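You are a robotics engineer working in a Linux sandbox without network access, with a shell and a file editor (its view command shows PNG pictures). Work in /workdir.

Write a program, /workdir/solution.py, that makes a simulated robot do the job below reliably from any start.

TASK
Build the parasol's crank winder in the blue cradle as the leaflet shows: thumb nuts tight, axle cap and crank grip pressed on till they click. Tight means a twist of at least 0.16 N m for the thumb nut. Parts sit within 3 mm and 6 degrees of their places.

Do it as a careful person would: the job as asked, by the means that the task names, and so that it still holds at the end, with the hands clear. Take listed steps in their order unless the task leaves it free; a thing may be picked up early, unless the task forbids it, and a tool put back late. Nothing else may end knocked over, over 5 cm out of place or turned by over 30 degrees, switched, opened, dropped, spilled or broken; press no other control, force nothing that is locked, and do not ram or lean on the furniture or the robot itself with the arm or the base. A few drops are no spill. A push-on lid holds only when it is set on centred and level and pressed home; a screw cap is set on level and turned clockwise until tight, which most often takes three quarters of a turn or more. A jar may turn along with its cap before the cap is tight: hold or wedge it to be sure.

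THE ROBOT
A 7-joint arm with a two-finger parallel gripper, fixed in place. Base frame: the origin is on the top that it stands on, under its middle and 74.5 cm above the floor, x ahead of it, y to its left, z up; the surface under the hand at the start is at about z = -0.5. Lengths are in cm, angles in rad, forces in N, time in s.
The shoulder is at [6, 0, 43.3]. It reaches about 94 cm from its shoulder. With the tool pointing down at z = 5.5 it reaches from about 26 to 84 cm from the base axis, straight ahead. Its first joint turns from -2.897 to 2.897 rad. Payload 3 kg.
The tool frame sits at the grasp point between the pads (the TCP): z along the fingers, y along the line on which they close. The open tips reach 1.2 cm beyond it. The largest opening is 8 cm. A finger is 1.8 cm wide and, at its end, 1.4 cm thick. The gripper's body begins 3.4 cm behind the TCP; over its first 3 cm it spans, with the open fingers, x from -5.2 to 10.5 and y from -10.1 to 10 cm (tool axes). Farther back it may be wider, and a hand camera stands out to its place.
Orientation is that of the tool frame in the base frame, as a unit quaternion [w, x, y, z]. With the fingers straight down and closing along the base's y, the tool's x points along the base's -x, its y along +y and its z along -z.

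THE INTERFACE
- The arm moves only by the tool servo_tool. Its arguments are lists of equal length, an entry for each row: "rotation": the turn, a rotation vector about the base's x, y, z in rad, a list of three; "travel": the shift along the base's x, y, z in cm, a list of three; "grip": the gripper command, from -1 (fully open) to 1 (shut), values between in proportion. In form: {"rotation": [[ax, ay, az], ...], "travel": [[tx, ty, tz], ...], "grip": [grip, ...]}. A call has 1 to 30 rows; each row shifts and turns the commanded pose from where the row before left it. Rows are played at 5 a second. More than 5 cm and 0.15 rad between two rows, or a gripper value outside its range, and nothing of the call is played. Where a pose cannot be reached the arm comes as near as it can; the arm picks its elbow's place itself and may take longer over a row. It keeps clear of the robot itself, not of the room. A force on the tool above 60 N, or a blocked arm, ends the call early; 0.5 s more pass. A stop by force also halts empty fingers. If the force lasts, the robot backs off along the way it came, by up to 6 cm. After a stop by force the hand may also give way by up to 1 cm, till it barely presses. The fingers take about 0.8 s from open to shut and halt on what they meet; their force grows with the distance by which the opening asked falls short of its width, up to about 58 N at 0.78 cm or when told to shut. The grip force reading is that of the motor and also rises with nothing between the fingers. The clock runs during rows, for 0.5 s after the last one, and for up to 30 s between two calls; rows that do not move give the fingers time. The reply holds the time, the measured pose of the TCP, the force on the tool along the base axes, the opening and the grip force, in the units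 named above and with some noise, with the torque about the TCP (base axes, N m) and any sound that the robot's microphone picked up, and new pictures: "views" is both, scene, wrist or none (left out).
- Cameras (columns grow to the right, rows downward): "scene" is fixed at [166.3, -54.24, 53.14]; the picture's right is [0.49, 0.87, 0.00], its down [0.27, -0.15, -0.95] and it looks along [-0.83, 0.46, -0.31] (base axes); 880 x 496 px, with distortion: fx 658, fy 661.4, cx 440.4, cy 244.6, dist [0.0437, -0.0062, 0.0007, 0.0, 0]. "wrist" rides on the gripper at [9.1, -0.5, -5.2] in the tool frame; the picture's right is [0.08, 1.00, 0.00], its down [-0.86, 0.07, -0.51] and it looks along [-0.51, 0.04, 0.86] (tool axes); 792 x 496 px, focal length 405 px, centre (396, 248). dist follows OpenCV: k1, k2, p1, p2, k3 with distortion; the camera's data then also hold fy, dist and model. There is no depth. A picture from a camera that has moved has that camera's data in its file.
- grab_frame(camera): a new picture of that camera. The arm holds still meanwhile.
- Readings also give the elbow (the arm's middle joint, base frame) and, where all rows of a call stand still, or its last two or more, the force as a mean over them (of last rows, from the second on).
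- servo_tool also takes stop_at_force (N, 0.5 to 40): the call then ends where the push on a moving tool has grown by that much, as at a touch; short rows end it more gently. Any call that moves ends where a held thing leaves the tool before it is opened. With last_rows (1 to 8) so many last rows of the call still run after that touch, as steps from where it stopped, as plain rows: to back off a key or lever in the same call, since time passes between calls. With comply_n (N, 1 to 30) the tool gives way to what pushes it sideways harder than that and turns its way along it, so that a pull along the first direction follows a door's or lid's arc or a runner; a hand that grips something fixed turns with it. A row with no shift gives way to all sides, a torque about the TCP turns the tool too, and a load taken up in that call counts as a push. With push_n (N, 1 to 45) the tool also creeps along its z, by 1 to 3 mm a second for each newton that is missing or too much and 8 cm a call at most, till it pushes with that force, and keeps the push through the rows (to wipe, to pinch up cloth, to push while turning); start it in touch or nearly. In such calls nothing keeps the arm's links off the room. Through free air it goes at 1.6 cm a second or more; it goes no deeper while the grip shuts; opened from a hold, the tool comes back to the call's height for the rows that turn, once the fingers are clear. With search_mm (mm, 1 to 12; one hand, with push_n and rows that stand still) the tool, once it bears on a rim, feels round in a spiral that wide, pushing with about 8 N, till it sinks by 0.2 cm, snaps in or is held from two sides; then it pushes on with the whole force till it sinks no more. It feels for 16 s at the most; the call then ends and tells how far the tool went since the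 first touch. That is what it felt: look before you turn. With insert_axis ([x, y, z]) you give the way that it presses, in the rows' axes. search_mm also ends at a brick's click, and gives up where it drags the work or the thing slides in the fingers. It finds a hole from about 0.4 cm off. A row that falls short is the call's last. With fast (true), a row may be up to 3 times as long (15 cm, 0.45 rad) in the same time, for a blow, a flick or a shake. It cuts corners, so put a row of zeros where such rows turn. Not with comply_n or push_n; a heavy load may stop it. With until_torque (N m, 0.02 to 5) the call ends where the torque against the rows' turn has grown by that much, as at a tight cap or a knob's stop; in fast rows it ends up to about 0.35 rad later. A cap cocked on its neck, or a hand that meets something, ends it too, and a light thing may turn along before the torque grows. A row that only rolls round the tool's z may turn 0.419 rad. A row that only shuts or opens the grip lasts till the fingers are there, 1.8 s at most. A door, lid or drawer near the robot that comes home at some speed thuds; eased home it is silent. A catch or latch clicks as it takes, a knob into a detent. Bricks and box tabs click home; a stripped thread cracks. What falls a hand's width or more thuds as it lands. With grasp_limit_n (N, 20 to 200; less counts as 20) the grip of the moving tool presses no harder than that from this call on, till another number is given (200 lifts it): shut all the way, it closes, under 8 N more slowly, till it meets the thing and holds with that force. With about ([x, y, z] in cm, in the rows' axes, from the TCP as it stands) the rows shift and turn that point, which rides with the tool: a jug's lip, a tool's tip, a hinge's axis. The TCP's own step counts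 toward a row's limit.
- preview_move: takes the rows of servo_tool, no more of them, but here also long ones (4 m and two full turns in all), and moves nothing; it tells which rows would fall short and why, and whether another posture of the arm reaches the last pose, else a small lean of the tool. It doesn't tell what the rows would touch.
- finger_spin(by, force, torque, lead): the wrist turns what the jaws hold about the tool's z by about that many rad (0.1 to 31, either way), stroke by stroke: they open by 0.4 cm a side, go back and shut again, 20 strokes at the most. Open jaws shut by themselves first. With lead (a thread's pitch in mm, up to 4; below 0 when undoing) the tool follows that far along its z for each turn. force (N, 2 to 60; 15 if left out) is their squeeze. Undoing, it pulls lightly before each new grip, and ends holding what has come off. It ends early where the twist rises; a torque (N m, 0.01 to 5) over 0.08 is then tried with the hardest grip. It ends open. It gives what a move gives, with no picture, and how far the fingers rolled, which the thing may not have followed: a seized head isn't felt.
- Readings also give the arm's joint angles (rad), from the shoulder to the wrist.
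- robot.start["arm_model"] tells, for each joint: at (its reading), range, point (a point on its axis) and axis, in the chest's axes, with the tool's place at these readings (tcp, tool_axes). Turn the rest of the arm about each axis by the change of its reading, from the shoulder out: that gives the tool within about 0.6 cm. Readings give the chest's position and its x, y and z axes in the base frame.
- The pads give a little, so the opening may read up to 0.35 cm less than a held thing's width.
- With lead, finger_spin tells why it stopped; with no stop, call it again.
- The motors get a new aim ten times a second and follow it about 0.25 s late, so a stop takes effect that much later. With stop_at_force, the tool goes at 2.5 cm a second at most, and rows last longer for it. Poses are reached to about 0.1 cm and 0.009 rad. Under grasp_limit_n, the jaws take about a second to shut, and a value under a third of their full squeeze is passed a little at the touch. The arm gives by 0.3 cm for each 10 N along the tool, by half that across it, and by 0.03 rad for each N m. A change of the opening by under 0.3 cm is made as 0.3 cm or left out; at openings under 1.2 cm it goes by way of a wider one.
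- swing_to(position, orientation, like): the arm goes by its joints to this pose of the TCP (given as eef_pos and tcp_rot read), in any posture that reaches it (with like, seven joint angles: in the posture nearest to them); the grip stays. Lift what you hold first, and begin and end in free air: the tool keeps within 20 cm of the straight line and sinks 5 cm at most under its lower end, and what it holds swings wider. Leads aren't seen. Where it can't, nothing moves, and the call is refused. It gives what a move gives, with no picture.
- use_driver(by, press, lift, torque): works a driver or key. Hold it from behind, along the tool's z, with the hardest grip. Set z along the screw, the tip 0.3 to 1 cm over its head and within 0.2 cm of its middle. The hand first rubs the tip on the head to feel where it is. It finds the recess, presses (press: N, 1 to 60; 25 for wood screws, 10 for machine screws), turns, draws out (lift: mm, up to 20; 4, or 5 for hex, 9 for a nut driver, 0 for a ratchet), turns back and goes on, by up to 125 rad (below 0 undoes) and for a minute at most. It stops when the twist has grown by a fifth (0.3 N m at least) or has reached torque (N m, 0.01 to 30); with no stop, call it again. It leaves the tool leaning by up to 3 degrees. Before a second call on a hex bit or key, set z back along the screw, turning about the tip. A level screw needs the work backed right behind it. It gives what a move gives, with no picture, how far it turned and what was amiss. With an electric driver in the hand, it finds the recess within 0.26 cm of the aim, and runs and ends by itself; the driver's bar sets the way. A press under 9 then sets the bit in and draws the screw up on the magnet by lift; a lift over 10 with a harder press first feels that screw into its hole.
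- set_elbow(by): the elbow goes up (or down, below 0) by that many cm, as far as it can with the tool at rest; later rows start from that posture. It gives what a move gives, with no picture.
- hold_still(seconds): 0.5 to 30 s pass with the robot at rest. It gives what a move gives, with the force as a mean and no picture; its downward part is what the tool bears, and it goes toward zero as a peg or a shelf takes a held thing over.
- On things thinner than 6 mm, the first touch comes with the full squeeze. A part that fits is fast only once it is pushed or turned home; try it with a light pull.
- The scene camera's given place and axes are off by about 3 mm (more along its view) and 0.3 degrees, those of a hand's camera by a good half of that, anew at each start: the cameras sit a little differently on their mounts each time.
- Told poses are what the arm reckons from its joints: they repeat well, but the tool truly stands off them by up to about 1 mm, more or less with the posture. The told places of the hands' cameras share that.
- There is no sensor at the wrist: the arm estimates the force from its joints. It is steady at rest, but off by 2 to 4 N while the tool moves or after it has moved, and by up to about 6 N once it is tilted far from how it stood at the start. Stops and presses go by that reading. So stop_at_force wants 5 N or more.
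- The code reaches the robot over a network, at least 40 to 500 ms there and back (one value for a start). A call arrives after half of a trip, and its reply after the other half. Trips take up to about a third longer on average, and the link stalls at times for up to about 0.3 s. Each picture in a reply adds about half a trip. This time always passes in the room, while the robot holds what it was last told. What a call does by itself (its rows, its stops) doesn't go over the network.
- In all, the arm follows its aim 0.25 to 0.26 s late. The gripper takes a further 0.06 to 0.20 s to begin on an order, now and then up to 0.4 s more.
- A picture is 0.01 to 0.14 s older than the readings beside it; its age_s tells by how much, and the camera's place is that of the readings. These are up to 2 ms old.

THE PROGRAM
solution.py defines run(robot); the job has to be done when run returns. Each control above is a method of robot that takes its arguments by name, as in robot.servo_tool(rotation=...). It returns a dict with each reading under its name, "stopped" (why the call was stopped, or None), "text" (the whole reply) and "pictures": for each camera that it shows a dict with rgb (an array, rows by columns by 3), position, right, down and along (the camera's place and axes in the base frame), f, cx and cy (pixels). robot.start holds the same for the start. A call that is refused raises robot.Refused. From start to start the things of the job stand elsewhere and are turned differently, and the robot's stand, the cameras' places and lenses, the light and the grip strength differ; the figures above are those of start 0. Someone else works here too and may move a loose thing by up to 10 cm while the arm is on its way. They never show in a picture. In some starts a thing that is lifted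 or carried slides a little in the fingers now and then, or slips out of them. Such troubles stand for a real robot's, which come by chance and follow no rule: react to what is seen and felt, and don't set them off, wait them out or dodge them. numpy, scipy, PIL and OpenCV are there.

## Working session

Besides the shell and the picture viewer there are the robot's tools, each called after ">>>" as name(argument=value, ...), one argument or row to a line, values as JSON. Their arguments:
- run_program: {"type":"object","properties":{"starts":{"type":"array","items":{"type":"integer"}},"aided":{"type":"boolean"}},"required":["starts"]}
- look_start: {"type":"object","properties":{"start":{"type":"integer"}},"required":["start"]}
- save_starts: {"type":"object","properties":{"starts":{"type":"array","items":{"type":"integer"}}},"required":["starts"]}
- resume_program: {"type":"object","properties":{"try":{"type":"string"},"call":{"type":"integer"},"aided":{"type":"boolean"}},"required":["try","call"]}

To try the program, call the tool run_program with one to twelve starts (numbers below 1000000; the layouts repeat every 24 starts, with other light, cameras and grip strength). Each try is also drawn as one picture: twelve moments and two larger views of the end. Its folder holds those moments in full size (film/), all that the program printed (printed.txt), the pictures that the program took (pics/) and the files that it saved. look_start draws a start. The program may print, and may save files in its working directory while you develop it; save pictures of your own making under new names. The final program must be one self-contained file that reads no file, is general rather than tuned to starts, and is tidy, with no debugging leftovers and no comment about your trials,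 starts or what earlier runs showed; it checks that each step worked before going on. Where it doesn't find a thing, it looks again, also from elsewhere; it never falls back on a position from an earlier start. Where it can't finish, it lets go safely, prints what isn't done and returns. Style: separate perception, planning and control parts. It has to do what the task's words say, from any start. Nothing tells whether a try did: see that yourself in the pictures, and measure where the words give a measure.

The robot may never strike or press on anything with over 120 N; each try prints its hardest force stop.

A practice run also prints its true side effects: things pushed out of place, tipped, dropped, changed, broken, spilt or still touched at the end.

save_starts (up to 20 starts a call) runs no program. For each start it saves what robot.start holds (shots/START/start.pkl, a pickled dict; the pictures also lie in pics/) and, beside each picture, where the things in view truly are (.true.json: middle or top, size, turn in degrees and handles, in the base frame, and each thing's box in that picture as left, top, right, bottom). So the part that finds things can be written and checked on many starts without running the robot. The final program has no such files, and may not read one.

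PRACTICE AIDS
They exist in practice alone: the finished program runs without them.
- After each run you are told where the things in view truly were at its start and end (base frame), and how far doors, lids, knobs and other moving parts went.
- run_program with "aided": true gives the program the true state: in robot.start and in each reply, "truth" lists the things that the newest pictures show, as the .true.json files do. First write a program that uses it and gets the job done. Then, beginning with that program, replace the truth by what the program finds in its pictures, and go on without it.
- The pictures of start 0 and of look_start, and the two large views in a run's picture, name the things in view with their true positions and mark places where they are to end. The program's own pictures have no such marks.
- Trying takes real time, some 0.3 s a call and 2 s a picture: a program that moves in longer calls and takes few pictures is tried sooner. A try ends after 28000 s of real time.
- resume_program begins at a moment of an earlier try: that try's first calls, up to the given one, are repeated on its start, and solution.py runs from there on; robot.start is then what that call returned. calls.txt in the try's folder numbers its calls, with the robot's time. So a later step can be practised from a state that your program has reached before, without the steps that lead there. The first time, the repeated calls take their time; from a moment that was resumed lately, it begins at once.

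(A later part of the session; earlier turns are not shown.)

```bash
cd /workdir && dev/brief 31 | cut -c1-170; grep -h -B2 "60 N\|above 60" runs/031_start{2,4}/calls_log.txt | cut -c1-260
```

```text
## 031_start1
 case S 66: [31 p23] aside tilt 7
 case S 92: [52 p28] held .43 1282 [-.01 . -.05] r[-.5 .2 -.1]
 lower bush S 127: [66 p32] aside tilt 14
 axle S 190: [105 p41] measure .36 .42 moved [.02 -.02 .07] tilt .04 low .56
 hood S 323: [182 p65] aside tilt 0
 hood S 343: [202 p70] held .49 683 [-.05 -.02 -.01] r[. -.5 .1]
[215 p72] host CASE .35 461 [.02 -.03 .01] r[. . .]
 crank grip S 605: [366 p104] aside tilt 21
 crank grip S 629: [381 p107] measure .71 .71 moved [.08 -.29 -.03] tilt 83.55 low .07
[389 p109] host CRANK .52 475 [.02 .1 -.08] r[-.2 -.3 -4.1]
[390 p110] host CRANK .57 416 [.03 -.32 -.06] r[-.3 -.3 2.6]
[392 p110] lowered [-.02 -.04 1.99] drop .00 False | [393 p110] searched [.08 -.31 .22]
[395 p110] pushed [.09 -.35 .08] True
[401 p112] host CRANK .59 280 [-.02 .31 .08] r[-1.5 .9 -.4]
[401 p112] check .42 .42 [.06 -.04 .14] r[. . -.] free .58 [-.07 -.03 .19] r[-.1 2.6 -2.3]
 crank's turn S 667: The winder is built.
 withdrawal S 667: real 1102 cpu 118 pics 112
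  call 361 heard: snap;  call 394 heard: snap;
## 031_start2
 pawl S 245: [136 p53] aside tilt 0
 hood S 298: [166 p62] aside tilt 21
 first thumb nut S 354: first thumb nut: it slipped out of the fingers
 first thumb nut S 373: [212 p75] search Search NUT .71 [21.59 -30.72 -.63] r[-. -. -.8]
first thumb nut: it has not come tight
 first thumb nut S 431: [249 p80] measure .63 .63 moved [.08 -.09 -.42] tilt 1.36 low 6.47
first thumb nut: no clear route was found
 first thumb nut S 527: first thumb nut: no clear route was found
 first thumb nut S 621: first thumb nut: no clear route was found
 first thumb nut S 715: first thumb nut: no clear route was found
 first thumb nut S 809: first thumb nut: no clear route was found
 first thumb nut S 903: first thumb nut: no clear route was found
Stopped: gave up on the first thumb nut. Not fitted: ['first thumb nut', 'second thumb nut', 'upper bush', 'crank arm', 'axle cap', 'crank grip']
 withdrawal S 1207: real 819 cpu 93 pics 85

## 031_start27
 lower bush S 102: [50 p30] measure .40 .40 moved [-.03 -.02 -.05] tilt .01 low .06
[50 p30] forget BUSH
lower bush: something near it has moved
 lower bush S 110: [55 p33] search Search BUSH .72 [54.86 51.3 -.41] r[-. .1 3.5]
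 spool S 201: [108 p47] aside tilt 14
 hood S 320: [176 p68] aside tilt 21
 first thumb nut S 373: first thumb nut: it slipped out of the fingers
 first thumb nut S 395: [224 p81] search Search NUT .69 [39.9 27.75 -.41] r[-. -. 1.1]
first thumb nut: it slipped out of the fingers
 first thumb nut S 425: [236 p87] search Search NUT .70 [43.04 28.45 -.42] r[. -. 7.6]
[239 p89] aside tilt 21
 first thumb nut S 457: first thumb nut: it slipped out of the fingers
 first thumb nut S 475: [262 p96] search Search NUT .70 [40.61 -13.67 -.39] r[. -. 1.6]
[293 p102] host CASE .35 270 [.11 .1 -.04] r[. . -.5]
[293 p102] check .63 .63 [-.04 -.17 .07] r[. . -.1] free .65 [-.05 -.18 .08] r[-.3 .3 -3.3]
 upper bush S 579: upper bush: it slipped out of the fingers
 upper bush S 597: [339 p114] search Search BUSH .70 [56.86 17.51 -.41] r[-. -. 1.6]
upper bush: it slipped out of the fingers
 upper bush S 626: [355 p120] search Search BUSH .65 [55.99 20.6 1.02] r[-179.6 11.4 .]
[357 p122] aside tilt 28
 upper bush S 661: [371 p125] measure .72 .72 moved [-.04 .57 -.27] tilt 63.24 low .02
[371 p125] aside tilt 14
 crank's turn S 823: The winder is built.
 withdrawal S 823: real 1216 cpu 134 pics 150
  call 440 heard: snap;  call 461 heard: snap;
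## 031_start35
 spool S 181: [102 p40] aside tilt 14
 pawl S 269: [153 p55] aside tilt 0
 hood S 323: [192 p66] held .63 592 [-. .01 .24] r[.1 -.7 -.]
 upper bush S 455: [272 p82] aside tilt 14
 upper bush S 477: upper bush: it slipped out of the fingers
 upper bush S 496: [298 p89] search Search BUSH .63 [50.81 -19.25 -.27] r[-.1 -. 3.4]
 axle cap S 587: [363 p105] lowered [.05 -.1 .71] drop .00 False | [364 p105] searched [.04 -.2 .1]
[366 p105] pushed [.14 -.23 .11] False
 crank grip S 633: [382 p109] aside tilt 14
 crank grip S 652: [392 p112] measure .67 .67 moved [.26 .11 -.02] tilt 83.30 low .01
[398 p114] held .44 224 [.07 -.01 -.08] r[.1 -2.7 -2.1]
[404 p114] lowered [-.04 -.03 .68] drop .00 False | [405 p114] searched [.65 .31 .15]
[407 p114] pushed [.67 .37 .16] False
[422 p116] host CRANK .71 350 [.04 .14 .02] r[.7 .5 7.4]
 crank's turn S 699: [422 p116] swing 6.47
[430 p118] host CRANK .68 344 [-.08 .03 -.04] r[.7 -.2 -7.5]
 crank's turn S 712: The winder is built.
 withdrawal S 712: real 1226 cpu 108 pics 118
  call 377 heard: snap;  call 418 heard: snap;
## 031_start4
 case S 60: [31 p24] held .47 1466 [.06 .01 .01] r[.2 .3 -.1]
 axle S 142: [80 p34] measure .40 .47 moved [.02 . .04] tilt .20 low .54
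 spool S 179: [101 p41] forget SPOOL
spool: something has moved
 spool S 190: [106 p44] search Search SPOOL .68 [32.2 37.32 -.83] r[. -.1 16.1]
 ratchet wheel S 234: [127 p52] aside tilt 21
 first thumb nut S 360: [229 p75] twirled .78 12
[233 p77] host CASE .39 461 [-.02 .06 -.03] r[-. . .1]
 second thumb nut S 410: [243 p81] host CASE .32 127 [.03 -.03 -.] r[. . -.1]
[260 p81] twirled .83 12
 crank arm S 499: [294 p91] aside tilt 0
 crank grip S 585: [368 p110] host CRANK .57 331 [-.06 .07 .03] r[2.7 -.2 -.5]
 crank's turn S 627: The winder is built.
 withdrawal S 627: real 1100 cpu 122 pics 110
  call 334 heard: snap;  call 365 heard: snap;
## 031_start5
[28 p21] search Search BUSH .39 [-14.89 -21.53 .74] r[-44.3 86.2 65.2]
[28 p21] search Search PAWL .36 [31.33 -28.34 -.59] r[. -. 125.4]
[28 p21] search Search RATCHET .37 [32.55 -.21 -.45] r[-.1 .1 35.4]
[28 p21] search Search CRANK .40 [57.2 -37.09 -.7] r[.2 .1 -115.2]
 case S 68: [30 p23] aside tilt 7
 case S 88: [49 p28] held .45 1483 [.04 -.05 -.03] r[.2 -.3 -.]
 lower bush S 120: [60 p32] measure .05 .10 moved [-1.29 1.73 -.21] tilt 62.83 low .01
[60 p32] forget BUSH
lower bush: it is not where it was seen
 lower bush S 127: [64 p35] search Search BUSH .51 [5.21 -38.44 .73] r[97.2 33.2 -85.3]
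[67 p37] measure .05 .09 moved [-1.13 1.08 -.59] tilt .01 low .00
[67 p37] forget BUSH
lower bush: it is not where it was seen
 lower bush S 144: [71 p40] search Search BUSH .45 [-6.7 -16.69 -.03] r[35. 50.7 145.1]
[73 p42] measure .35 .35 moved [.01 1.39 -.33] tilt 66.70 low -.40
lower bush: the fingers can't get at it
 lower bush S 160: [75 p44] measure .12 .17 moved [1.45 -1.54 -.02] tilt 62.98 low -.38
[75 p44] forget BUSH
lower bush: it is not where it was seen
 lower bush S 166: [79 p47] search Search BUSH .49 [-23.72 1.89 -.03] r[34.1 52.3 147.7]
lower bush: it can't be seen from close by
 lower bush S 256: lower bush: it can't be seen from close by
 lower bush S 336: lower bush: it can't be seen from close by
 lower bush S 416: lower bush: it can't be seen from close by
Stopped: gave up on the lower bush. Not fitted: ['lower bush', 'axle', 'spool', 'ratchet wheel', 'pawl', 'hood', 'first thumb nut', 'second thumb nut', 'upper bush', 'cra
 withdrawal S 496: real 492 cpu 100 pics 47

72 servo_ 198.9 [0.0, 0.0, -4.0] {'stop_at_force': 15} -> [18.3, -46.51, 3.8] F [-1.1, 0.3, 2.4] Tz -0.11 op 1.77 0.0 stopped in row 4: the force on the tool changed by as much as was asked; the commanded pose now lies on the row's line, as far along as the to
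73 servo_ 201.0 [0.0, 0.0, -4.0] {'stop_at_force': 28} -> [18.3, -46.52, 3.64] F [-0.6, -2.1, 1.8] Tz -0.03 op 1.77 0.1 stopped in row 8: the force on the tool changed by as much as was asked; the commanded pose now lies on the row's line, as far along as the 
74 servo_ 203.6 [0.0, 0.0, -4.0] {'stop_at_force': 40} -> [18.3, -46.51, 3.35] F [-1.2, -1.7, 2.8] Tz -0.07 op 1.77 0.0 stops so far: 1, the hardest at 60 N stopped in row 11: the force on the tool passed its limit at 60 N (the readings are from after the stop
75 servo_ 205.4 [0.0, 0.0, -4.0] {'stop_at_force': 40} -> [18.24, -46.52, 3.45] F [1.3, -0.9, 4.4] Tz -0.09 op 1.77 0.0 stops so far: 1, the hardest at 60 N stopped in row 6: the force on the tool changed by as much as was asked; the commanded pose now lies on
76 servo_ 206.4 [0.02, 0.03, 1.23]  -> [18.31, -46.48, 4.5] F [-0.6, -1.6, 1.2] Tz 0.01 op 1.77 0.1 stops so far: 1, the hardest at 60 N
77 servo_ 207.6 [-0.32, -1.74, 4.0]  -> [17.99, -48.17, 8.51] F [0.7, 0.0, 0.3] Tz -0.1 op 7.99 0.1 stops so far: 1, the hardest at 60 N
  pic 32 wrist
78 servo_ 211.2 [3.99, 0.54, 1.13]  -> [22.05, -47.71, 9.66] F [-0.5, -1.5, 1.4] Tz 0.07 op 7.99 0.0 stops so far: 1, the hardest at 60 N
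  pic 33 wrist
79 servo_ 214.7 [-7.2, -17.12, 3.1]  -> [14.79, -64.82, 12.78] F [0.2, -1.6, 2.6] Tz -0.08 op 7.99 0.1 stops so far: 1, the hardest at 60 N
  pic 34 wrist
80 servo_ 218.3 [-0.07, -0.44, 0.0]  -> [14.72, -65.16, 12.72] F [-0.5, 0.0, 2.4] Tz 0.05 op 7.99 0.1 stops so far: 1, the hardest at 60 N
  pic 35 wrist
81 servo_ 221.4 [-0.18, 0.3, -2.68]  -> [14.46, -64.93, 10.06] F [0.3, 0.6, 2.5] Tz -0.08 op 2.41 0.0 stops so far: 1, the hardest at 60 N
  pic 36 wrist
82 servo_ 224.1 [0.01, 0.0, -4.13] {'stop_at_force': 14} -> [14.54, -64.88, 5.91] F [1.2, -0.6, 2.3] Tz 0.0 op 2.41 0.1 stops so far: 1, the hardest at 60 N
83 servo_ 224.9 [-0.03, -0.04, 0.12]  -> [14.5, -64.99, 6.05] F [-0.5, -1.0, 1.0] Tz -0.02 op 2.41 0.1 stops so far: 1, the hardest at 60 N
84 servo_ 226.1 [-0.0, -0.0, -0.4] {'stop_at_force': 7} -> [14.46, -64.95, 5.61] F [-1.0, -1.2, 1.5] Tz -0.07 op 2.41 0.1 stops so far: 1, the hardest at 60 N
85 servo_ 227.8 [0.0, 0.0, 0.0] {'grasp_limit_n': 200} -> [14.45, -64.95, 5.69] F [-0.91, -1.59, 2.14] Tz -0.07 op 1.02 55.1 stops so far: 1, the hardest at 60 N
86 servo_ 230.2 [-0.0, 0.0, 3.3] {'stop_at_force': 14} -> [14.42, -64.96, 8.98] F [0.4, -1.2, -0.4] Tz 0.06 op 1.05 54.5 stops so far: 1, the hardest at 60 N
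87 servo_ 234.8 [3.8, 18.43, 0.17]  -> [18.26, -46.56, 9.1] F [1.4, -1.4, 3.0] Tz 0.02 op 1.05 55.6 stops so far: 1, the hardest at 60 N
  pic 37 wrist
88 servo_ 236.1 [0.03, -0.01, -0.91]  -> [18.31, -46.56, 8.23] F [-0.9, -1.2, 1.7] Tz 0.09 op 1.05 55.4 stops so far: 1, the hardest at 60 N
89 servo_ 236.9 [0.0, 0.02, 0.03]  -> [18.28, -46.56, 8.24] F [-1.1, -1.4, 2.0] Tz 0.11 op 1.05 55.1 stops so far: 1, the hardest at 60 N
90 servo_ 237.7 [0.02, 0.02, 0.02]  -> [18.28, -46.47, 8.21] F [0.5, -1.1, 1.8] Tz 0.06 op 1.05 54.8 stops so far: 1, the hardest at 60 N
91 servo_ 238.6 [0.02, -0.03, 0.04]  -> [18.32, -46.47, 8.32] F [-1.4, -0.2, 1.9] Tz -0.03 op 1.05 55.0 stops so far: 1, the hardest at 60 N
92 servo_ 239.4 [-0.01, -0.03, -0.03]  -> [18.33, -46.51, 8.29] F [-0.6, 0.2, 1.5] Tz 0.0 op 1.05 54.8 stops so far: 1, the hardest at 60 N
93 servo_ 242.5 [0.0, 0.0, -2.22] {'stop_at_force': 10} -> [18.35, -46.6, 6.7] F [0.4, -0.2, 2.0] Tz -0.03 op 1.05 55.3 stops so far: 1, the hardest at 60 N stopped in row 12: the force on the tool changed by as much as was asked; the commanded pose now lies o
94 servo_ 244.1 [0.0, 0.0, 0.0] {'grasp_limit_n': 200} -> [18.35, -46.6, 6.7] F [0.52, -0.54, 1.58] Tz -0.03 op 1.94 0.1 stops so far: 1, the hardest at 60 N
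95 servo_ 245.7 [0.03, 0.03, 4.61]  -> [18.41, -46.5, 11.27] F [-0.3, -1.0, 2.3] Tz -0.05 op 1.94 0.1 stops so far: 1, the hardest at 60 N
96 servo_ 247.3 [0.11, -0.29, 2.76]  -> [18.5, -46.74, 14.07] F [1.0, -1.1, 2.2] Tz 0.02 op 7.99 0.0 stops so far: 1, the hardest at 60 N
  pic 38 wrist
97 servo_ 250.9 [0.13, 0.43, 0.0]  -> [18.66, -46.36, 14.11] F [-0.5, -0.3, 1.2] Tz 0.0 op 7.99 0.1 stops so far: 1, the hardest at 60 N
  pic 39 wrist
98 servo_ 254.8 [19.92, 17.1, -6.1]  -> [38.54, -29.26, 7.94] F [0.5, -2.0, 2.2] Tz -0.01 op 7.99 0.0 stops so far: 1, the hardest at 60 N
  pic 40 wrist
99 servo_ 260.5 [-1.18, 1.23, 0.0]  -> [37.38, -28.11, 7.98] F [-1.4, 0.7, 2.6] Tz 0.02 op 7.99 0.0 stops so far: 1, the hardest at 60 N
  pic 41 wrist
100 servo_ 270.5 [0.25, -0.93, -0.76]  -> [37.61, -29.04, 7.19] F [-0.7, -0.5, 2.2] Tz 0.01 op 5.41 0.0 stops so far: 1, the hardest at 60 N
101 servo_ 271.6 [0.0, 0.0, -4.0]  -> [37.67, -29.07, 3.18] F [-1.9, -0.5, 1.2] Tz 0.05 op 5.41 0.0 stops so far: 1, the hardest at 60 N
  pic 42 wrist
102 servo_ 273.5 [-0.01, -0.0, -2.09] {'stop_at_force': 14} -> [37.58, -29.1, 1.07] F [-0.5, 0.6, 3.0] Tz 0.03 op 5.41 0.2 stops so far: 1, the hardest at 60 N
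103 servo_ 274.5 [-0.0, -0.0, -0.4] {'stop_at_force': 7} -> [37.61, -29.13, 0.73] F [-0.2, 0.3, 3.6] Tz 0.02 op 5.41 0.0 stops so far: 1, the hardest at 60 N
104 servo_ 276.2 [0.0, 0.0, 0.0] {'grasp_limit_n': 200} -> [37.59, -29.12, 0.71] F [0.05, 0.19, 3.74] Tz 0.02 op 3.94 55.1 stops so far: 1, the hardest at 60 N
105 servo_ 282.9 [-19.35, -17.54, 10.83]  -> [18.24, -46.62, 11.55] F [0.3, -0.2, 2.6] Tz 0.0 op 3.94 54.0 stops so far: 1, the hardest at 60 N
  pic 43 wrist
106 servo_ 284.3 [0.01, 0.01, -0.9]  -> [18.29, -46.6, 10.6] F [-0.2, -0.9, 2.8] Tz -0.04 op 3.94 54.9 stops so far: 1, the hardest at 60 N
107 servo_ 285.1 [-0.02, 0.02, 0.03]  -> [18.25, -46.6, 10.62] F [-0.1, -0.9, 2.6] Tz -0.02 op 3.94 54.6 stops so far: 1, the hardest at 60 N
108 servo_ 285.9 [0.0, 0.02, 0.02]  -> [18.26, -46.6, 10.72] F [-0.5, -0.7, 2.5] Tz -0.01 op 3.94 54.6 stops so far: 1, the hardest at 60 N
109 servo_ 286.7 [-0.0, 0.02, -0.04]  -> [18.14, -46.55, 10.7] F [-0.2, -1.0, 2.0] Tz 0.03 op 3.94 54.8 stops so far: 1, the hardest at 60 N
110 servo_ 287.5 [0.07, -0.01, -0.03]  -> [18.32, -46.54, 10.62] F [-0.5, -1.7, 1.1] Tz 0.06 op 3.94 54.9 stops so far: 1, the hardest at 60 N
111 servo_ 293.2 [0.0, 0.0, -4.88] {'stop_at_force': 10} -> [18.3, -46.55, 5.58] F [-0.9, -1.0, 3.1] Tz 0.07 op 3.94 54.4 stops so far: 1, the hardest at 60 N
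112 servo_ 294.2 [0.0, 0.0, 0.0] {'grasp_limit_n': 200} -> [18.31, -46.54, 5.59] F [-0.83, -1.05, 3.23] Tz 0.05 op 4.83 0.0 stops so far: 1, the hardest at 60 N
113 servo_ 295.4 [0.0, -0.01, 2.5]  -> [18.3, -46.5, 8.1] F [-0.8, -0.9, 0.4] Tz 0.0 op 4.83 0.1 stops so far: 1, the hardest at 60 N
114 servo_ 296.7 [-0.22, -0.87, 4.55]  -> [18.08, -47.35, 12.63] F [0.3, -0.1, 1.1] Tz -0.04 op 7.99 0.1 stops so far: 1, the hardest at 60 N
  pic 44 wrist
115 servo_ 300.3 [1.25, 0.62, 0.0]  -> [19.34, -46.74, 12.64] F [-0.9, -0.4, 1.4] Tz 0.02 op 7.99 0.1 stops so far: 1, the hardest at 60 N
  pic 45 wrist
116 servo_ 303.1 [11.52, -3.97, -5.4]  -> [30.9, -50.74, 7.25] F [-0.6, -0.9, 1.2] Tz -0.04 op 7.99 0.1 stops so far: 1, the hardest at 60 N
  pic 46 wrist
117 servo_ 306.8 [-0.54, 1.57, 0.0]  -> [30.36, -49.14, 7.26] F [-0.4, -0.7, 2.0] Tz 0.01 op 7.99 0.0 stops so far: 1, the hardest at 60 N
  pic 47 wrist
118 servo_ 313.9 [-0.58, -1.1, -3.6]  -> [29.68, -50.29, 3.58] F [-1.4, -0.8, 1.3] Tz 0.07 op 3.64 0.1 stops so far: 1, the hardest at 60 N
  pic 48 wrist
119 servo_ 315.9 [-0.01, -0.01, -2.06] {'stop_at_force': 14} -> [29.72, -50.31, 1.61] F [-0.2, 0.4, 1.9] Tz -0.09 op 3.64 0.1 stops so far: 1, the hardest at 60 N
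120 servo_ 316.7 [-0.03, -0.01, 0.09]  -> [29.73, -50.3, 1.63] F [-0.1, 0.2, 2.1] Tz -0.09 op 3.64 0.0 stops so far: 1, the hardest at 60 N
121 servo_ 317.5 [-0.04, -0.02, 0.08]  -> [29.59, -50.29, 1.72] F [1.1, 0.3, 2.4] Tz -0.06 op 3.64 0.2 stops so far: 1, the hardest at 60 N
< truncated lines 193-692 >
..._ 868.6 [0.0, 0.0, -0.4]  -> [46.62, 22.23, 12.14] F [-1.2, 0.7, -0.1] Tz 0.06 op 1.82 0.1 stops so far: 1, the hardest at 60 N
282 servo_ 869.4 [0.01, 0.02, 0.03]  -> [46.66, 22.21, 12.14] F [-1.3, 0.4, -0.4] Tz 0.06 op 1.82 0.1 stops so far: 1, the hardest at 60 N
283 servo_ 870.3 [-0.01, 0.03, 0.03]  -> [46.66, 22.27, 12.13] F [-1.5, 0.3, -0.5] Tz 0.12 op 1.82 0.2 stops so far: 1, the hardest at 60 N
284 servo_ 874.2 [0.0, 0.0, -3.6] {'stop_at_force': 6} -> [46.65, 22.35, 9.18] F [-1.3, 0.8, 0.9] Tz 0.15 op 1.82 0.1 stops so far: 1, the hardest at 60 N stopped in row 17: the force on the tool changed by as much as was asked; the commanded pose now lies on 
285 servo_ 875.7 [0.0, 0.0, -4.0] {'stop_at_force': 15} -> [46.69, 22.36, 9.17] F [-1.0, 0.8, 0.8] Tz 0.16 op 1.82 0.1 stops so far: 1, the hardest at 60 N stopped in row 4: the force on the tool changed by as much as was asked; the commanded pose now lies on 
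286 servo_ 877.9 [0.0, 0.0, -4.0] {'stop_at_force': 28} -> [46.72, 22.33, 8.94] F [0.2, 0.1, 0.5] Tz 0.03 op 1.82 0.0 stops so far: 1, the hardest at 60 N stopped in row 8: the force on the tool changed by as much as was asked; the commanded pose now lies on t
287 servo_ 880.6 [0.0, 0.0, -4.0] {'stop_at_force': 40} -> [46.76, 22.3, 8.61] F [-0.6, -0.4, -0.4] Tz 0.02 op 1.82 0.1 stops so far: 1, the hardest at 60 N stopped in row 11: the force on the tool changed by as much as was asked; the commanded pose now lies o
288 servo_ 882.5 [0.0, 0.0, -4.0] {'stop_at_force': 40} -> [46.72, 22.26, 8.54] F [-1.4, -1.5, 3.6] Tz 0.07 op 1.8 0.0 stops so far: 1, the hardest at 60 N stopped in row 6: the force on the tool changed by as much as was asked; the commanded pose now lies on 
289 servo_ 884.2 [0.0, 0.0, -4.0] {'stop_at_force': 40} -> [46.75, 22.28, 8.54] F [-1.8, -0.3, 4.4] Tz 0.08 op 1.82 0.9 stops so far: 1, the hardest at 60 N stopped in row 6: the force on the tool changed by as much as was asked; the commanded pose now lies on
290 servo_ 885.7 [-0.11, -0.01, 3.85]  -> [46.49, 22.23, 12.29] F [-0.1, -1.0, -1.1] Tz -0.04 op 1.82 0.1 stops so far: 1, the hardest at 60 N
291 servo_ 887.4 [0.06, 1.1, 2.05]  -> [46.61, 23.4, 14.41] F [-0.2, -0.3, -0.1] Tz 0.04 op 7.97 0.1 stops so far: 1, the hardest at 60 N
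  pic 88 wrist
292 servo_ 890.9 [0.99, -0.79, 0.0]  -> [47.58, 22.66, 14.37] F [-1.3, 0.4, -0.7] Tz 0.08 op 7.97 0.1 stops so far: 1, the hardest at 60 N
  pic 89 wrist
293 servo_ 894.1 [-3.79, 7.95, -4.32]  -> [43.77, 30.54, 10.06] F [-0.4, -0.8, 0.6] Tz 0.13 op 7.97 0.1 stops so far: 1, the hardest at 60 N
  pic 90 wrist
294 servo_ 897.8 [0.07, -0.61, 0.0]  -> [43.91, 29.92, 10.04] F [-0.3, -0.1, -1.3] Tz 0.15 op 7.97 0.1 stops so far: 1, the hardest at 60 N
  pic 91 wrist
295 servo_ 908.9 [-2.8, 0.28, -5.74]  -> [41.04, 30.14, 4.31] F [-0.6, -1.1, 0.4] Tz -0.07 op 2.14 0.0 stops so far: 1, the hardest at 60 N
  pic 92 wrist
296 servo_ 910.9 [0.01, 0.0, -2.1] {'stop_at_force': 14} -> [41.04, 30.18, 2.2] F [-0.4, -0.9, 1.2] Tz 0.23 op 2.14 0.0 stops so far: 1, the hardest at 60 N
297 servo_ 911.7 [0.08, 0.01, 0.05]  -> [41.14, 30.15, 2.22] F [-0.6, -0.7, 1.0] Tz 0.25 op 2.14 0.1 stops so far: 1, the hardest at 60 N
298 servo_ 912.5 [0.02, 0.03, 0.04]  -> [41.2, 30.27, 2.31] F [-0.5, -1.1, 0.3] Tz 0.11 op 2.14 0.0 stops so far: 1, the hardest at 60 N
299 servo_ 913.8 [0.0, -0.0, -0.4] {'stop_at_force': 7} -> [41.17, 30.16, 1.93] F [-0.6, -0.8, 0.5] Tz 0.06 op 2.14 0.0 stops so far: 1, the hardest at 60 N
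300 servo_ 914.8 [0.0, 0.0, 0.0] {'grasp_limit_n': 200} -> [41.17, 30.16, 1.93] F [-0.65, -0.83, 0.6] Tz 0.07 op 0.67 55.9 stops so far: 1, the hardest at 60 N
301 servo_ 916.5 [0.0, 0.0, 1.98] {'stop_at_force': 14} -> [41.15, 30.25, 3.93] F [-0.9, -0.7, -1.2] Tz -0.06 op 0.67 56.5 stops so far: 1, the hardest at 60 N
302 servo_ 923.1 [6.06, -25.87, -0.79]  -> [47.14, 4.36, 3.16] F [-1.1, 0.1, -0.9] Tz 0.0 op 0.67 55.8 stops so far: 1, the hardest at 60 N
303 servo_ 927.9 [-0.14, -1.37, 0.05]  -> [47.1, 3.0, 3.25] F [-0.3, -0.6, -1.1] Tz 0.03 op 0.67 55.7 stops so far: 1, the hardest at 60 N
304 servo_ 930.4 [0.0, 0.0, -1.6] {'stop_at_force': 8} -> [47.16, 2.96, 1.92] F [0.5, -0.1, -0.3] Tz 0.01 op 0.67 56.1 stops so far: 1, the hardest at 60 N stopped in row 8: the force on the tool changed by as much as was asked; the commanded pose now lies on 
305 servo_ 931.4 [0.0, 0.0, 0.0] {'grasp_limit_n': 200} -> [47.11, 2.99, 1.91] F [0.37, -0.34, -0.27] Tz -0.1 op 1.56 0.0 stops so far: 1, the hardest at 60 N
306 servo_ 932.6 [-0.01, -0.01, 2.5]  -> [47.05, 2.99, 4.42] F [-0.3, -0.5, 0.2] Tz -0.1 op 1.56 0.0 stops so far: 1, the hardest at 60 N
307 servo_ 934.3 [-2.83, -0.32, 5.71]  -> [44.22, 2.66, 10.11] F [-1.5, -0.2, -0.7] Tz 0.04 op 7.97 0.1 stops so far: 1, the hardest at 60 N
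  pic 93 wrist
308 servo_ 938.0 [-0.6, 0.13, 0.0]  -> [43.6, 2.78, 10.09] F [0.6, -0.8, 0.0] Tz -0.05 op 7.97 0.0 stops so far: 1, the hardest at 60 N
  pic 94 wrist
309 servo_ 942.4 [-2.2, 0.26, -7.1]  -> [41.47, 3.02, 3.0] F [0.8, 0.0, -1.4] Tz 0.0 op 4.08 0.2 stops so far: 1, the hardest at 60 N
  pic 95 wrist
310 servo_ 944.3 [0.01, 0.0, -2.09] {'stop_at_force': 14} -> [41.44, 3.04, 0.96] F [0.4, -0.6, -0.6] Tz 0.11 op 4.08 0.0 stops so far: 1, the hardest at 60 N
311 servo_ 945.1 [0.05, -0.01, -0.01]  -> [41.51, 3.0, 0.9] F [0.2, -0.1, -1.2] Tz -0.03 op 4.08 0.1 stops so far: 1, the hardest at 60 N
312 servo_ 946.3 [0.0, -0.0, -0.4] {'stop_at_force': 7} -> [41.52, 3.03, 0.55] F [-0.2, -0.5, -1.2] Tz 0.22 op 4.08 0.1 stops so far: 1, the hardest at 60 N
313 servo_ 947.4 [0.0, 0.0, 0.0] {'grasp_limit_n': 200} -> [41.52, 3.03, 0.56] F [-0.11, -0.58, -1.0] Tz 0.22 op 2.69 55.9 stops so far: 1, the hardest at 60 N
314 servo_ 952.4 [5.15, 19.3, 11.45]  -> [46.65, 22.33, 11.96] F [-0.3, -0.8, -0.8] Tz -0.07 op 2.69 55.9 stops so far: 1, the hardest at 60 N
  pic 96 wrist
315 servo_ 953.8 [0.04, 0.02, -0.92]  -> [46.61, 22.31, 11.05] F [-0.8, 0.0, 0.0] Tz 0.01 op 2.69 56.6 stops so far: 1, the hardest at 60 N
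316 servo_ 954.6 [0.07, 0.01, 0.01]  -> [46.76, 22.32, 11.06] F [-1.0, 0.2, -0.3] Tz 0.0 op 2.69 55.9 stops so far: 1, the hardest at 60 N
317 servo_ 955.4 [-0.02, 0.01, 0.01]  -> [46.74, 22.31, 11.05] F [-1.1, 0.2, -0.3] Tz 0.01 op 2.69 56.5 stops so far: 1, the hardest at 60 N
318 servo_ 959.4 [0.0, 0.0, -2.82] {'stop_at_force': 10} -> [46.75, 22.34, 8.78] F [-0.8, 0.6, -1.0] Tz 0.06 op 2.69 56.0 stops so far: 1, the hardest at 60 N stopped in row 15: the force on the tool changed by as much as was asked; the commanded pose now lies
319 servo_ 960.9 [0.0, 0.0, 0.0] {'grasp_limit_n': 200} -> [46.75, 22.34, 8.78] F [-1.02, 0.53, -1.01] Tz 0.06 op 3.6 0.1 stops so far: 1, the hardest at 60 N
320 servo_ 962.1 [0.01, -0.0, 2.5]  -> [46.68, 22.29, 11.3] F [0.1, 0.8, -2.0] Tz -0.05 op 3.6 0.1 stops so far: 1, the hardest at 60 N
321 servo_ 964.1 [2.01, 0.14, 7.11]  -> [48.72, 22.42, 18.37] F [0.2, -1.5, -1.3] Tz 0.03 op 7.99 0.0 stops so far: 1, the hardest at 60 N
  pic 97 wrist
322 servo_ 967.4 [0.35, 0.39, 0.0]  -> [49.11, 22.94, 18.35] F [-0.7, 1.0, -0.2] Tz 0.06 op 7.99 0.1 stops so far: 1, the hardest at 60 N
  pic 98 wrist
323 servo_ 972.0 [16.66, -26.98, -11.63]  -> [65.68, -4.04, 6.81] F [-0.8, 0.4, 0.7] Tz -0.01 op 7.99 0.0 stops so far: 1, the hardest at 60 N
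  pic 99 wrist
324 servo_ 975.6 [0.56, 1.66, 0.0]  -> [66.18, -2.37, 6.81] F [-0.2, 0.0, 0.0] Tz 0.03 op 7.99 0.1 stops so far: 1, the hardest at 60 N
  pic 100 wrist
325 servo_ 981.1 [-1.1, -0.51, -3.54]  -> [65.24, -2.82, 3.19] F [-1.2, 0.5, 0.1] Tz 0.05 op 3.58 0.0 stops so far: 1, the hardest at 60 N
  pic 101 wrist
326 servo_ 983.0 [-0.01, -0.01, -2.08] {'stop_at_force': 14} -> [65.2, -2.79, 1.05] F [-1.3, 0.2, 1.0] Tz 0.09 op 3.58 0.0 stops so far: 1, the hardest at 60 N
327 servo_ 983.8 [0.03, -0.11, 0.05]  -> [65.21, -2.93, 1.19] F [-1.4, 0.2, 0.6] Tz 0.05 op 3.58 0.1 stops so far: 1, the hardest at 60 N
328 servo_ 984.9 [-0.0, -0.0, -0.4] {'stop_at_force': 7} -> [65.2, -2.95, 0.74] F [-1.0, 0.4, 1.2] Tz 0.05 op 3.58 0.1 stops so far: 1, the hardest at 60 N
329 servo_ 986.1 [0.0, 0.0, 0.0] {'grasp_limit_n': 200} -> [65.2, -2.95, 0.74] F [-1.14, 0.28, 1.31] Tz 0.05 op 1.97 56.1 stops so far: 1, the hardest at 60 N
330 servo_ 992.7 [-18.54, 25.31, 11.4]  -> [46.73, 22.43, 12.17] F [-0.6, -1.1, -0.7] Tz 0.03 op 1.97 56.3 stops so far: 1, the hardest at 60 N
  pic 102 wrist
331 servo_ 994.0 [-0.06, 0.12, -0.81]  -> [46.59, 22.54, 11.27] F [-0.3, -0.8, -0.7] Tz 0.01 op 1.97 56.0 stops so far: 1, the hardest at 60 N
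332 servo_ 994.8 [0.03, -0.05, 0.04]  -> [46.67, 22.48, 11.4] F [-0.1, -0.6, -0.8] Tz -0.08 op 1.97 56.2 stops so far: 1, the hardest at 60 N
333 servo_ 995.6 [-0.02, -0.01, -0.04]  -> [46.64, 22.47, 11.35] F [-0.2, -0.9, -0.5] Tz 0.07 op 1.97 55.7 stops so far: 1, the hardest at 60 N
334 servo_ 998.2 [0.0, 0.0, -1.76] {'stop_at_force': 10} -> [46.68, 22.43, 10.08] F [-0.7, -1.0, 1.0] Tz 0.14 op 1.97 56.6 heard: snap stops so far: 1, the hardest at 60 N stopped in row 9: the force on the tool changed by as much as was asked; the commanded p
335 servo_ 999.8 [0.0, 0.0, -2.0] {'stop_at_force': 16} -> [46.69, 22.48, 10.07] F [-0.4, -0.8, 0.7] Tz -0.02 op 1.97 56.0 stops so far: 1, the hardest at 60 N stopped in row 5: the force on the tool changed by as much as was asked; the commanded pose now lies
336 servo_ 1001.3 [0.0, 0.0, 0.0] {'grasp_limit_n': 200} -> [46.68, 22.47, 10.06] F [-0.46, -0.2, -0.19] Tz -0.02 op 2.88 0.0 stops so far: 1, the hardest at 60 N
337 servo_ 1002.8 [0.01, -0.03, 2.5]  -> [46.59, 22.44, 12.53] F [0.0, -0.3, -1.6] Tz -0.03 op 2.88 0.0 stops so far: 1, the hardest at 60 N
338 servo_ 1004.6 [0.91, -1.03, 3.5]  -> [47.53, 21.42, 16.03] F [0.5, -0.3, -1.0] Tz -0.09 op 7.99 0.0 stops so far: 1, the hardest at 60 N
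  pic 103 wrist
339 servo_ 1011.7 [-1.42, 0.06, 0.0]  -> [46.02, 21.39, 16.04] F [-0.7, 0.1, -0.3] Tz 0.04 op 7.99 0.1 stops so far: 1, the hardest at 60 N
340 servo_ 1013.7 [-0.33, 0.01, 0.0]  -> [45.7, 21.39, 16.05] F [-0.7, -0.2, -0.7] Tz 0.14 op 7.99 0.0 stops so far: 1, the hardest at 60 N
341 set_el 1014.8  {'by': 30} -> [45.71, 21.39, 16.04] F [-1.0, 0.0, -0.7] Tz -0.07 op 7.99 0.1 out of reach, approached as far as the arm can: row 1 stops so far: 1, the hardest at 60 N
  pic 104 wrist
342 servo_ 1019.0 [27.07, 14.93, -8.02]  -> [72.74, 36.3, 7.96] F [0.2, -0.3, -0.5] Tz 0.0 op 7.99 0.1 stops so far: 1, the hardest at 60 N
  pic 105 wrist
343 servo_ 1022.6 [-0.02, 0.97, 0.0]  -> [72.77, 37.3, 8.06] F [-0.6, -0.2, 0.3] Tz 0.14 op 7.99 0.1 stops so far: 1, the hardest at 60 N
  pic 106 wrist
344 servo_ 1028.7 [-1.46, 1.16, -1.57]  -> [71.22, 38.45, 6.49] F [-1.4, 0.7, 0.9] Tz 0.03 op 3.98 0.1 stops so far: 1, the hardest at 60 N
345 servo_ 1031.1 [0.0, 0.0, -3.0] {'stop_at_force': 14} -> [71.24, 38.4, 3.41] F [-1.1, 0.8, 0.8] Tz -0.1 op 3.98 0.1 stops so far: 1, the hardest at 60 N
  pic 107 wrist
346 servo_ 1033.0 [0.79, -0.55, -1.85] {'stop_at_force': 14} -> [72.07, 37.87, 1.57] F [-1.7, 1.1, 1.4] Tz 0.11 op 3.98 0.0 stops so far: 1, the hardest at 60 N
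347 servo_ 1034.0 [0.1, 0.07, 0.04]  -> [72.19, 37.92, 1.65] F [-1.7, 1.0, 1.0] Tz -0.03 op 3.98 0.1 stops so far: 1, the hardest at 60 N
348 servo_ 1034.8 [0.03, 0.04, -0.01]  -> [72.23, 38.01, 1.62] F [-2.0, 0.5, 0.7] Tz 0.01 op 3.98 0.0 stops so far: 1, the hardest at 60 N
349 servo_ 1035.8 [0.16, -0.1, -0.35] {'stop_at_force': 7} -> [72.36, 37.91, 1.25] F [-1.3, 0.9, 0.7] Tz 0.15 op 3.98 0.1 stops so far: 1, the hardest at 60 N
350 servo_ 1036.8 [0.0, 0.0, 0.0] {'grasp_limit_n': 200} -> [72.44, 37.88, 1.25] F [-1.33, 0.62, 1.03] Tz 0.15 op 2.35 55.8 stops so far: 1, the hardest at 60 N
351 servo_ 1038.9 [0.0, 0.0, 2.82] {'stop_at_force': 14} -> [72.36, 37.85, 4.06] F [-1.2, -0.1, -0.2] Tz -0.12 op 2.35 55.6 stops so far: 1, the hardest at 60 N
352 servo_ 1045.1 [-19.35, -15.77, 10.59]  -> [53.06, 22.11, 14.65] F [-0.2, -0.9, -1.1] Tz -0.12 op 2.33 55.7 stops so far: 1, the hardest at 60 N
  pic 108 wrist
353 servo_ 1046.5 [-0.06, -0.06, -0.97]  -> [52.93, 22.04, 13.65] F [-0.4, -0.9, -0.4] Tz -0.08 op 2.33 55.9 stops so far: 1, the hardest at 60 N
354 servo_ 1047.3 [0.03, 0.01, 0.05]  -> [53.0, 22.05, 13.73] F [-0.7, -0.7, -1.3] Tz -0.2 op 2.33 56.1 stops so far: 1, the hardest at 60 N
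355 servo_ 1050.8 [0.0, 0.0, -2.72] {'stop_at_force': 10} -> [53.02, 22.07, 11.68] F [0.0, -1.4, 0.2] Tz -0.06 op 2.33 56.4 stops so far: 1, the hardest at 60 N stopped in row 14: the force on the tool changed by as much as was asked; the commanded pose now li
356 servo_ 1052.3 [0.0, 0.0, 0.0] {'grasp_limit_n': 200} -> [53.02, 22.07, 11.68] F [-0.29, -1.01, -0.89] Tz -0.05 op 3.24 0.0 stops so far: 1, the hardest at 60 N
357 servo_ 1053.5 [1.5, -1.45, 1.38]  -> [54.48, 20.63, 13.03] F [-0.3, -0.5, -1.5] Tz -0.15 op 3.24 0.1 stops so far: 1, the hardest at 60 N
358 servo_ 1055.2 [0.0, -0.0, 1.5] {'stop_at_force': 14} -> [54.46, 20.65, 14.54] F [-0.6, -1.5, -2.0] Tz -0.32 op 3.24 0.1 stops so far: 1, the hardest at 60 N
359 servo_ 1058.2 [-2.11, 1.92, 1.1]  -> [52.34, 22.57, 15.63] F [-1.0, 0.0, -0.7] Tz 0.16 op 3.24 0.1 stops so far: 1, the hardest at 60 N
360 servo_ 1059.4 [0.0, 0.0, 0.0] {'grasp_limit_n': 200} -> [52.35, 22.57, 15.63] F [-0.96, 0.09, -0.62] Tz 0.17 op 0.0 39.2 stops so far: 1, the hardest at 60 N
361 servo_ 1060.2 [0.0, 0.0, -0.4]  -> [52.35, 22.57, 15.2] F [-0.7, -0.1, -0.5] Tz 0.04 op 0.0 39.1 stops so far: 1, the hardest at 60 N
362 servo_ 1061.0 [0.03, -0.02, 0.04]  -> [52.44, 22.53, 15.33] F [-0.8, -0.1, -1.0] Tz -0.02 op 0.0 39.2 stops so far: 1, the hardest at 60 N
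363 servo_ 1064.2 [0.0, 0.0, -2.1] {'stop_at_force': 6} -> [52.37, 22.57, 13.33] F [-0.3, -0.2, 1.0] Tz 0.09 op 0.0 39.1 stops so far: 1, the hardest at 60 N stopped in row 11: the force on the tool changed by as much as was asked; the commanded pose now lies 
364 servo_ 1065.8 [0.0, 0.0, -4.0] {'stop_at_force': 15} -> [52.46, 22.63, 13.33] F [-0.2, -0.3, 1.9] Tz 0.06 op 0.0 39.4 stops so far: 1, the hardest at 60 N stopped in row 5: the force on the tool changed by as much as was asked; the commanded pose now lies 
365 servo_ 1068.0 [0.0, 0.0, -4.0] {'stop_at_force': 28} -> [52.42, 22.59, 13.22] F [0.5, -0.1, 0.3] Tz 0.01 op 0.0 38.4 heard: snap stops so far: 1, the hardest at 60 N stopped in row 8: the force on the tool changed by as much as was asked; the commanded pos
366 servo_ 1069.2 [-0.02, -0.05, 2.24]  -> [52.39, 22.46, 15.5] F [-1.0, 0.4, -0.5] Tz 0.0 op 0.0 39.1 stops so far: 1, the hardest at 60 N
367 servo_ 1070.2 [-0.61, 0.21, 2.53]  -> [51.74, 22.63, 18.02] F [-1.0, -0.6, -0.3] Tz 0.11 op 7.51 3.7 stops so far: 1, the hardest at 60 N
  pic 109 wrist
368 servo_ 1073.8 [0.85, 0.46, 0.0]  -> [52.67, 23.18, 17.94] F [-1.0, 0.5, -0.5] Tz 0.04 op 7.99 0.1 stops so far: 1, the hardest at 60 N
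  pic 110 wrist
369 servo_ 1077.0 [-10.83, -5.38, 13.11]  -> [41.83, 17.84, 31.11] F [-0.5, 1.0, -0.6] Tz -0.03 op 7.99 0.1 stops so far: 1, the hardest at 60 N
```

```bash
cd /workdir && ls && ls src dev && wc -l src/* && cat dev/build.py
```

```text
dev
pics
runs
shots
solution.py
src
start0
view
dev:
base0.py
brief
build.py
c1.py
c2.py
c3.py
c4.py
c5.py
c6.py
calib.pkl
crops.py
d1.py
d2.py
d3.py
d4.py
d5.py
d6.py
d7.py
dbg.py
dev_aim.py
dims.py
e1.py
e2.py
e3.py
e4.py
e5.py
e6.py
e7.py
e8.py
e9.py
ed.py
job0.py
layouts.pkl
lg
lib.py
mont.py
mounts.pkl
off.py
params.py
plan_all.py
q.py
rec.py
rect.py
resurvey.py
src_old
stats.py
survey0.py
t1.py
t_near.py
v1.py

src:
a_geometry.py
b_parts.py
c_fit.py
d_find.py
e_plan.py
f_grasp.py
g_control.py
h_job.py
i_build.py
   280 src/a_geometry.py
   105 src/b_parts.py
   286 src/c_fit.py
   226 src/d_find.py
   266 src/e_plan.py
   208 src/f_grasp.py
   160 src/g_control.py
   210 src/h_job.py
   282 src/i_build.py
  2023 total
import glob,sys
parts=[open(f).read().rstrip('\n') for f in sorted(glob.glob('/workdir/src/*.py'))]
s='\n\n\n'.join(parts)+'\n'
for f in sys.argv[1:]:
    if '=' in f: s+='\n'+f+'\n'
    elif ':' in f: s+='\nBASE='+f.split(':')[1]+'\nSTATE='+open('/workdir/runs/%s/state_%s.txt'%tuple(f.split(':'))).read()+'\n'
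    else: s+='\n\n'+open(f'/workdir/dev/{f}.py').read()
compile(s,'solution.py','exec')
open('/workdir/solution.py','w').write(s)
```

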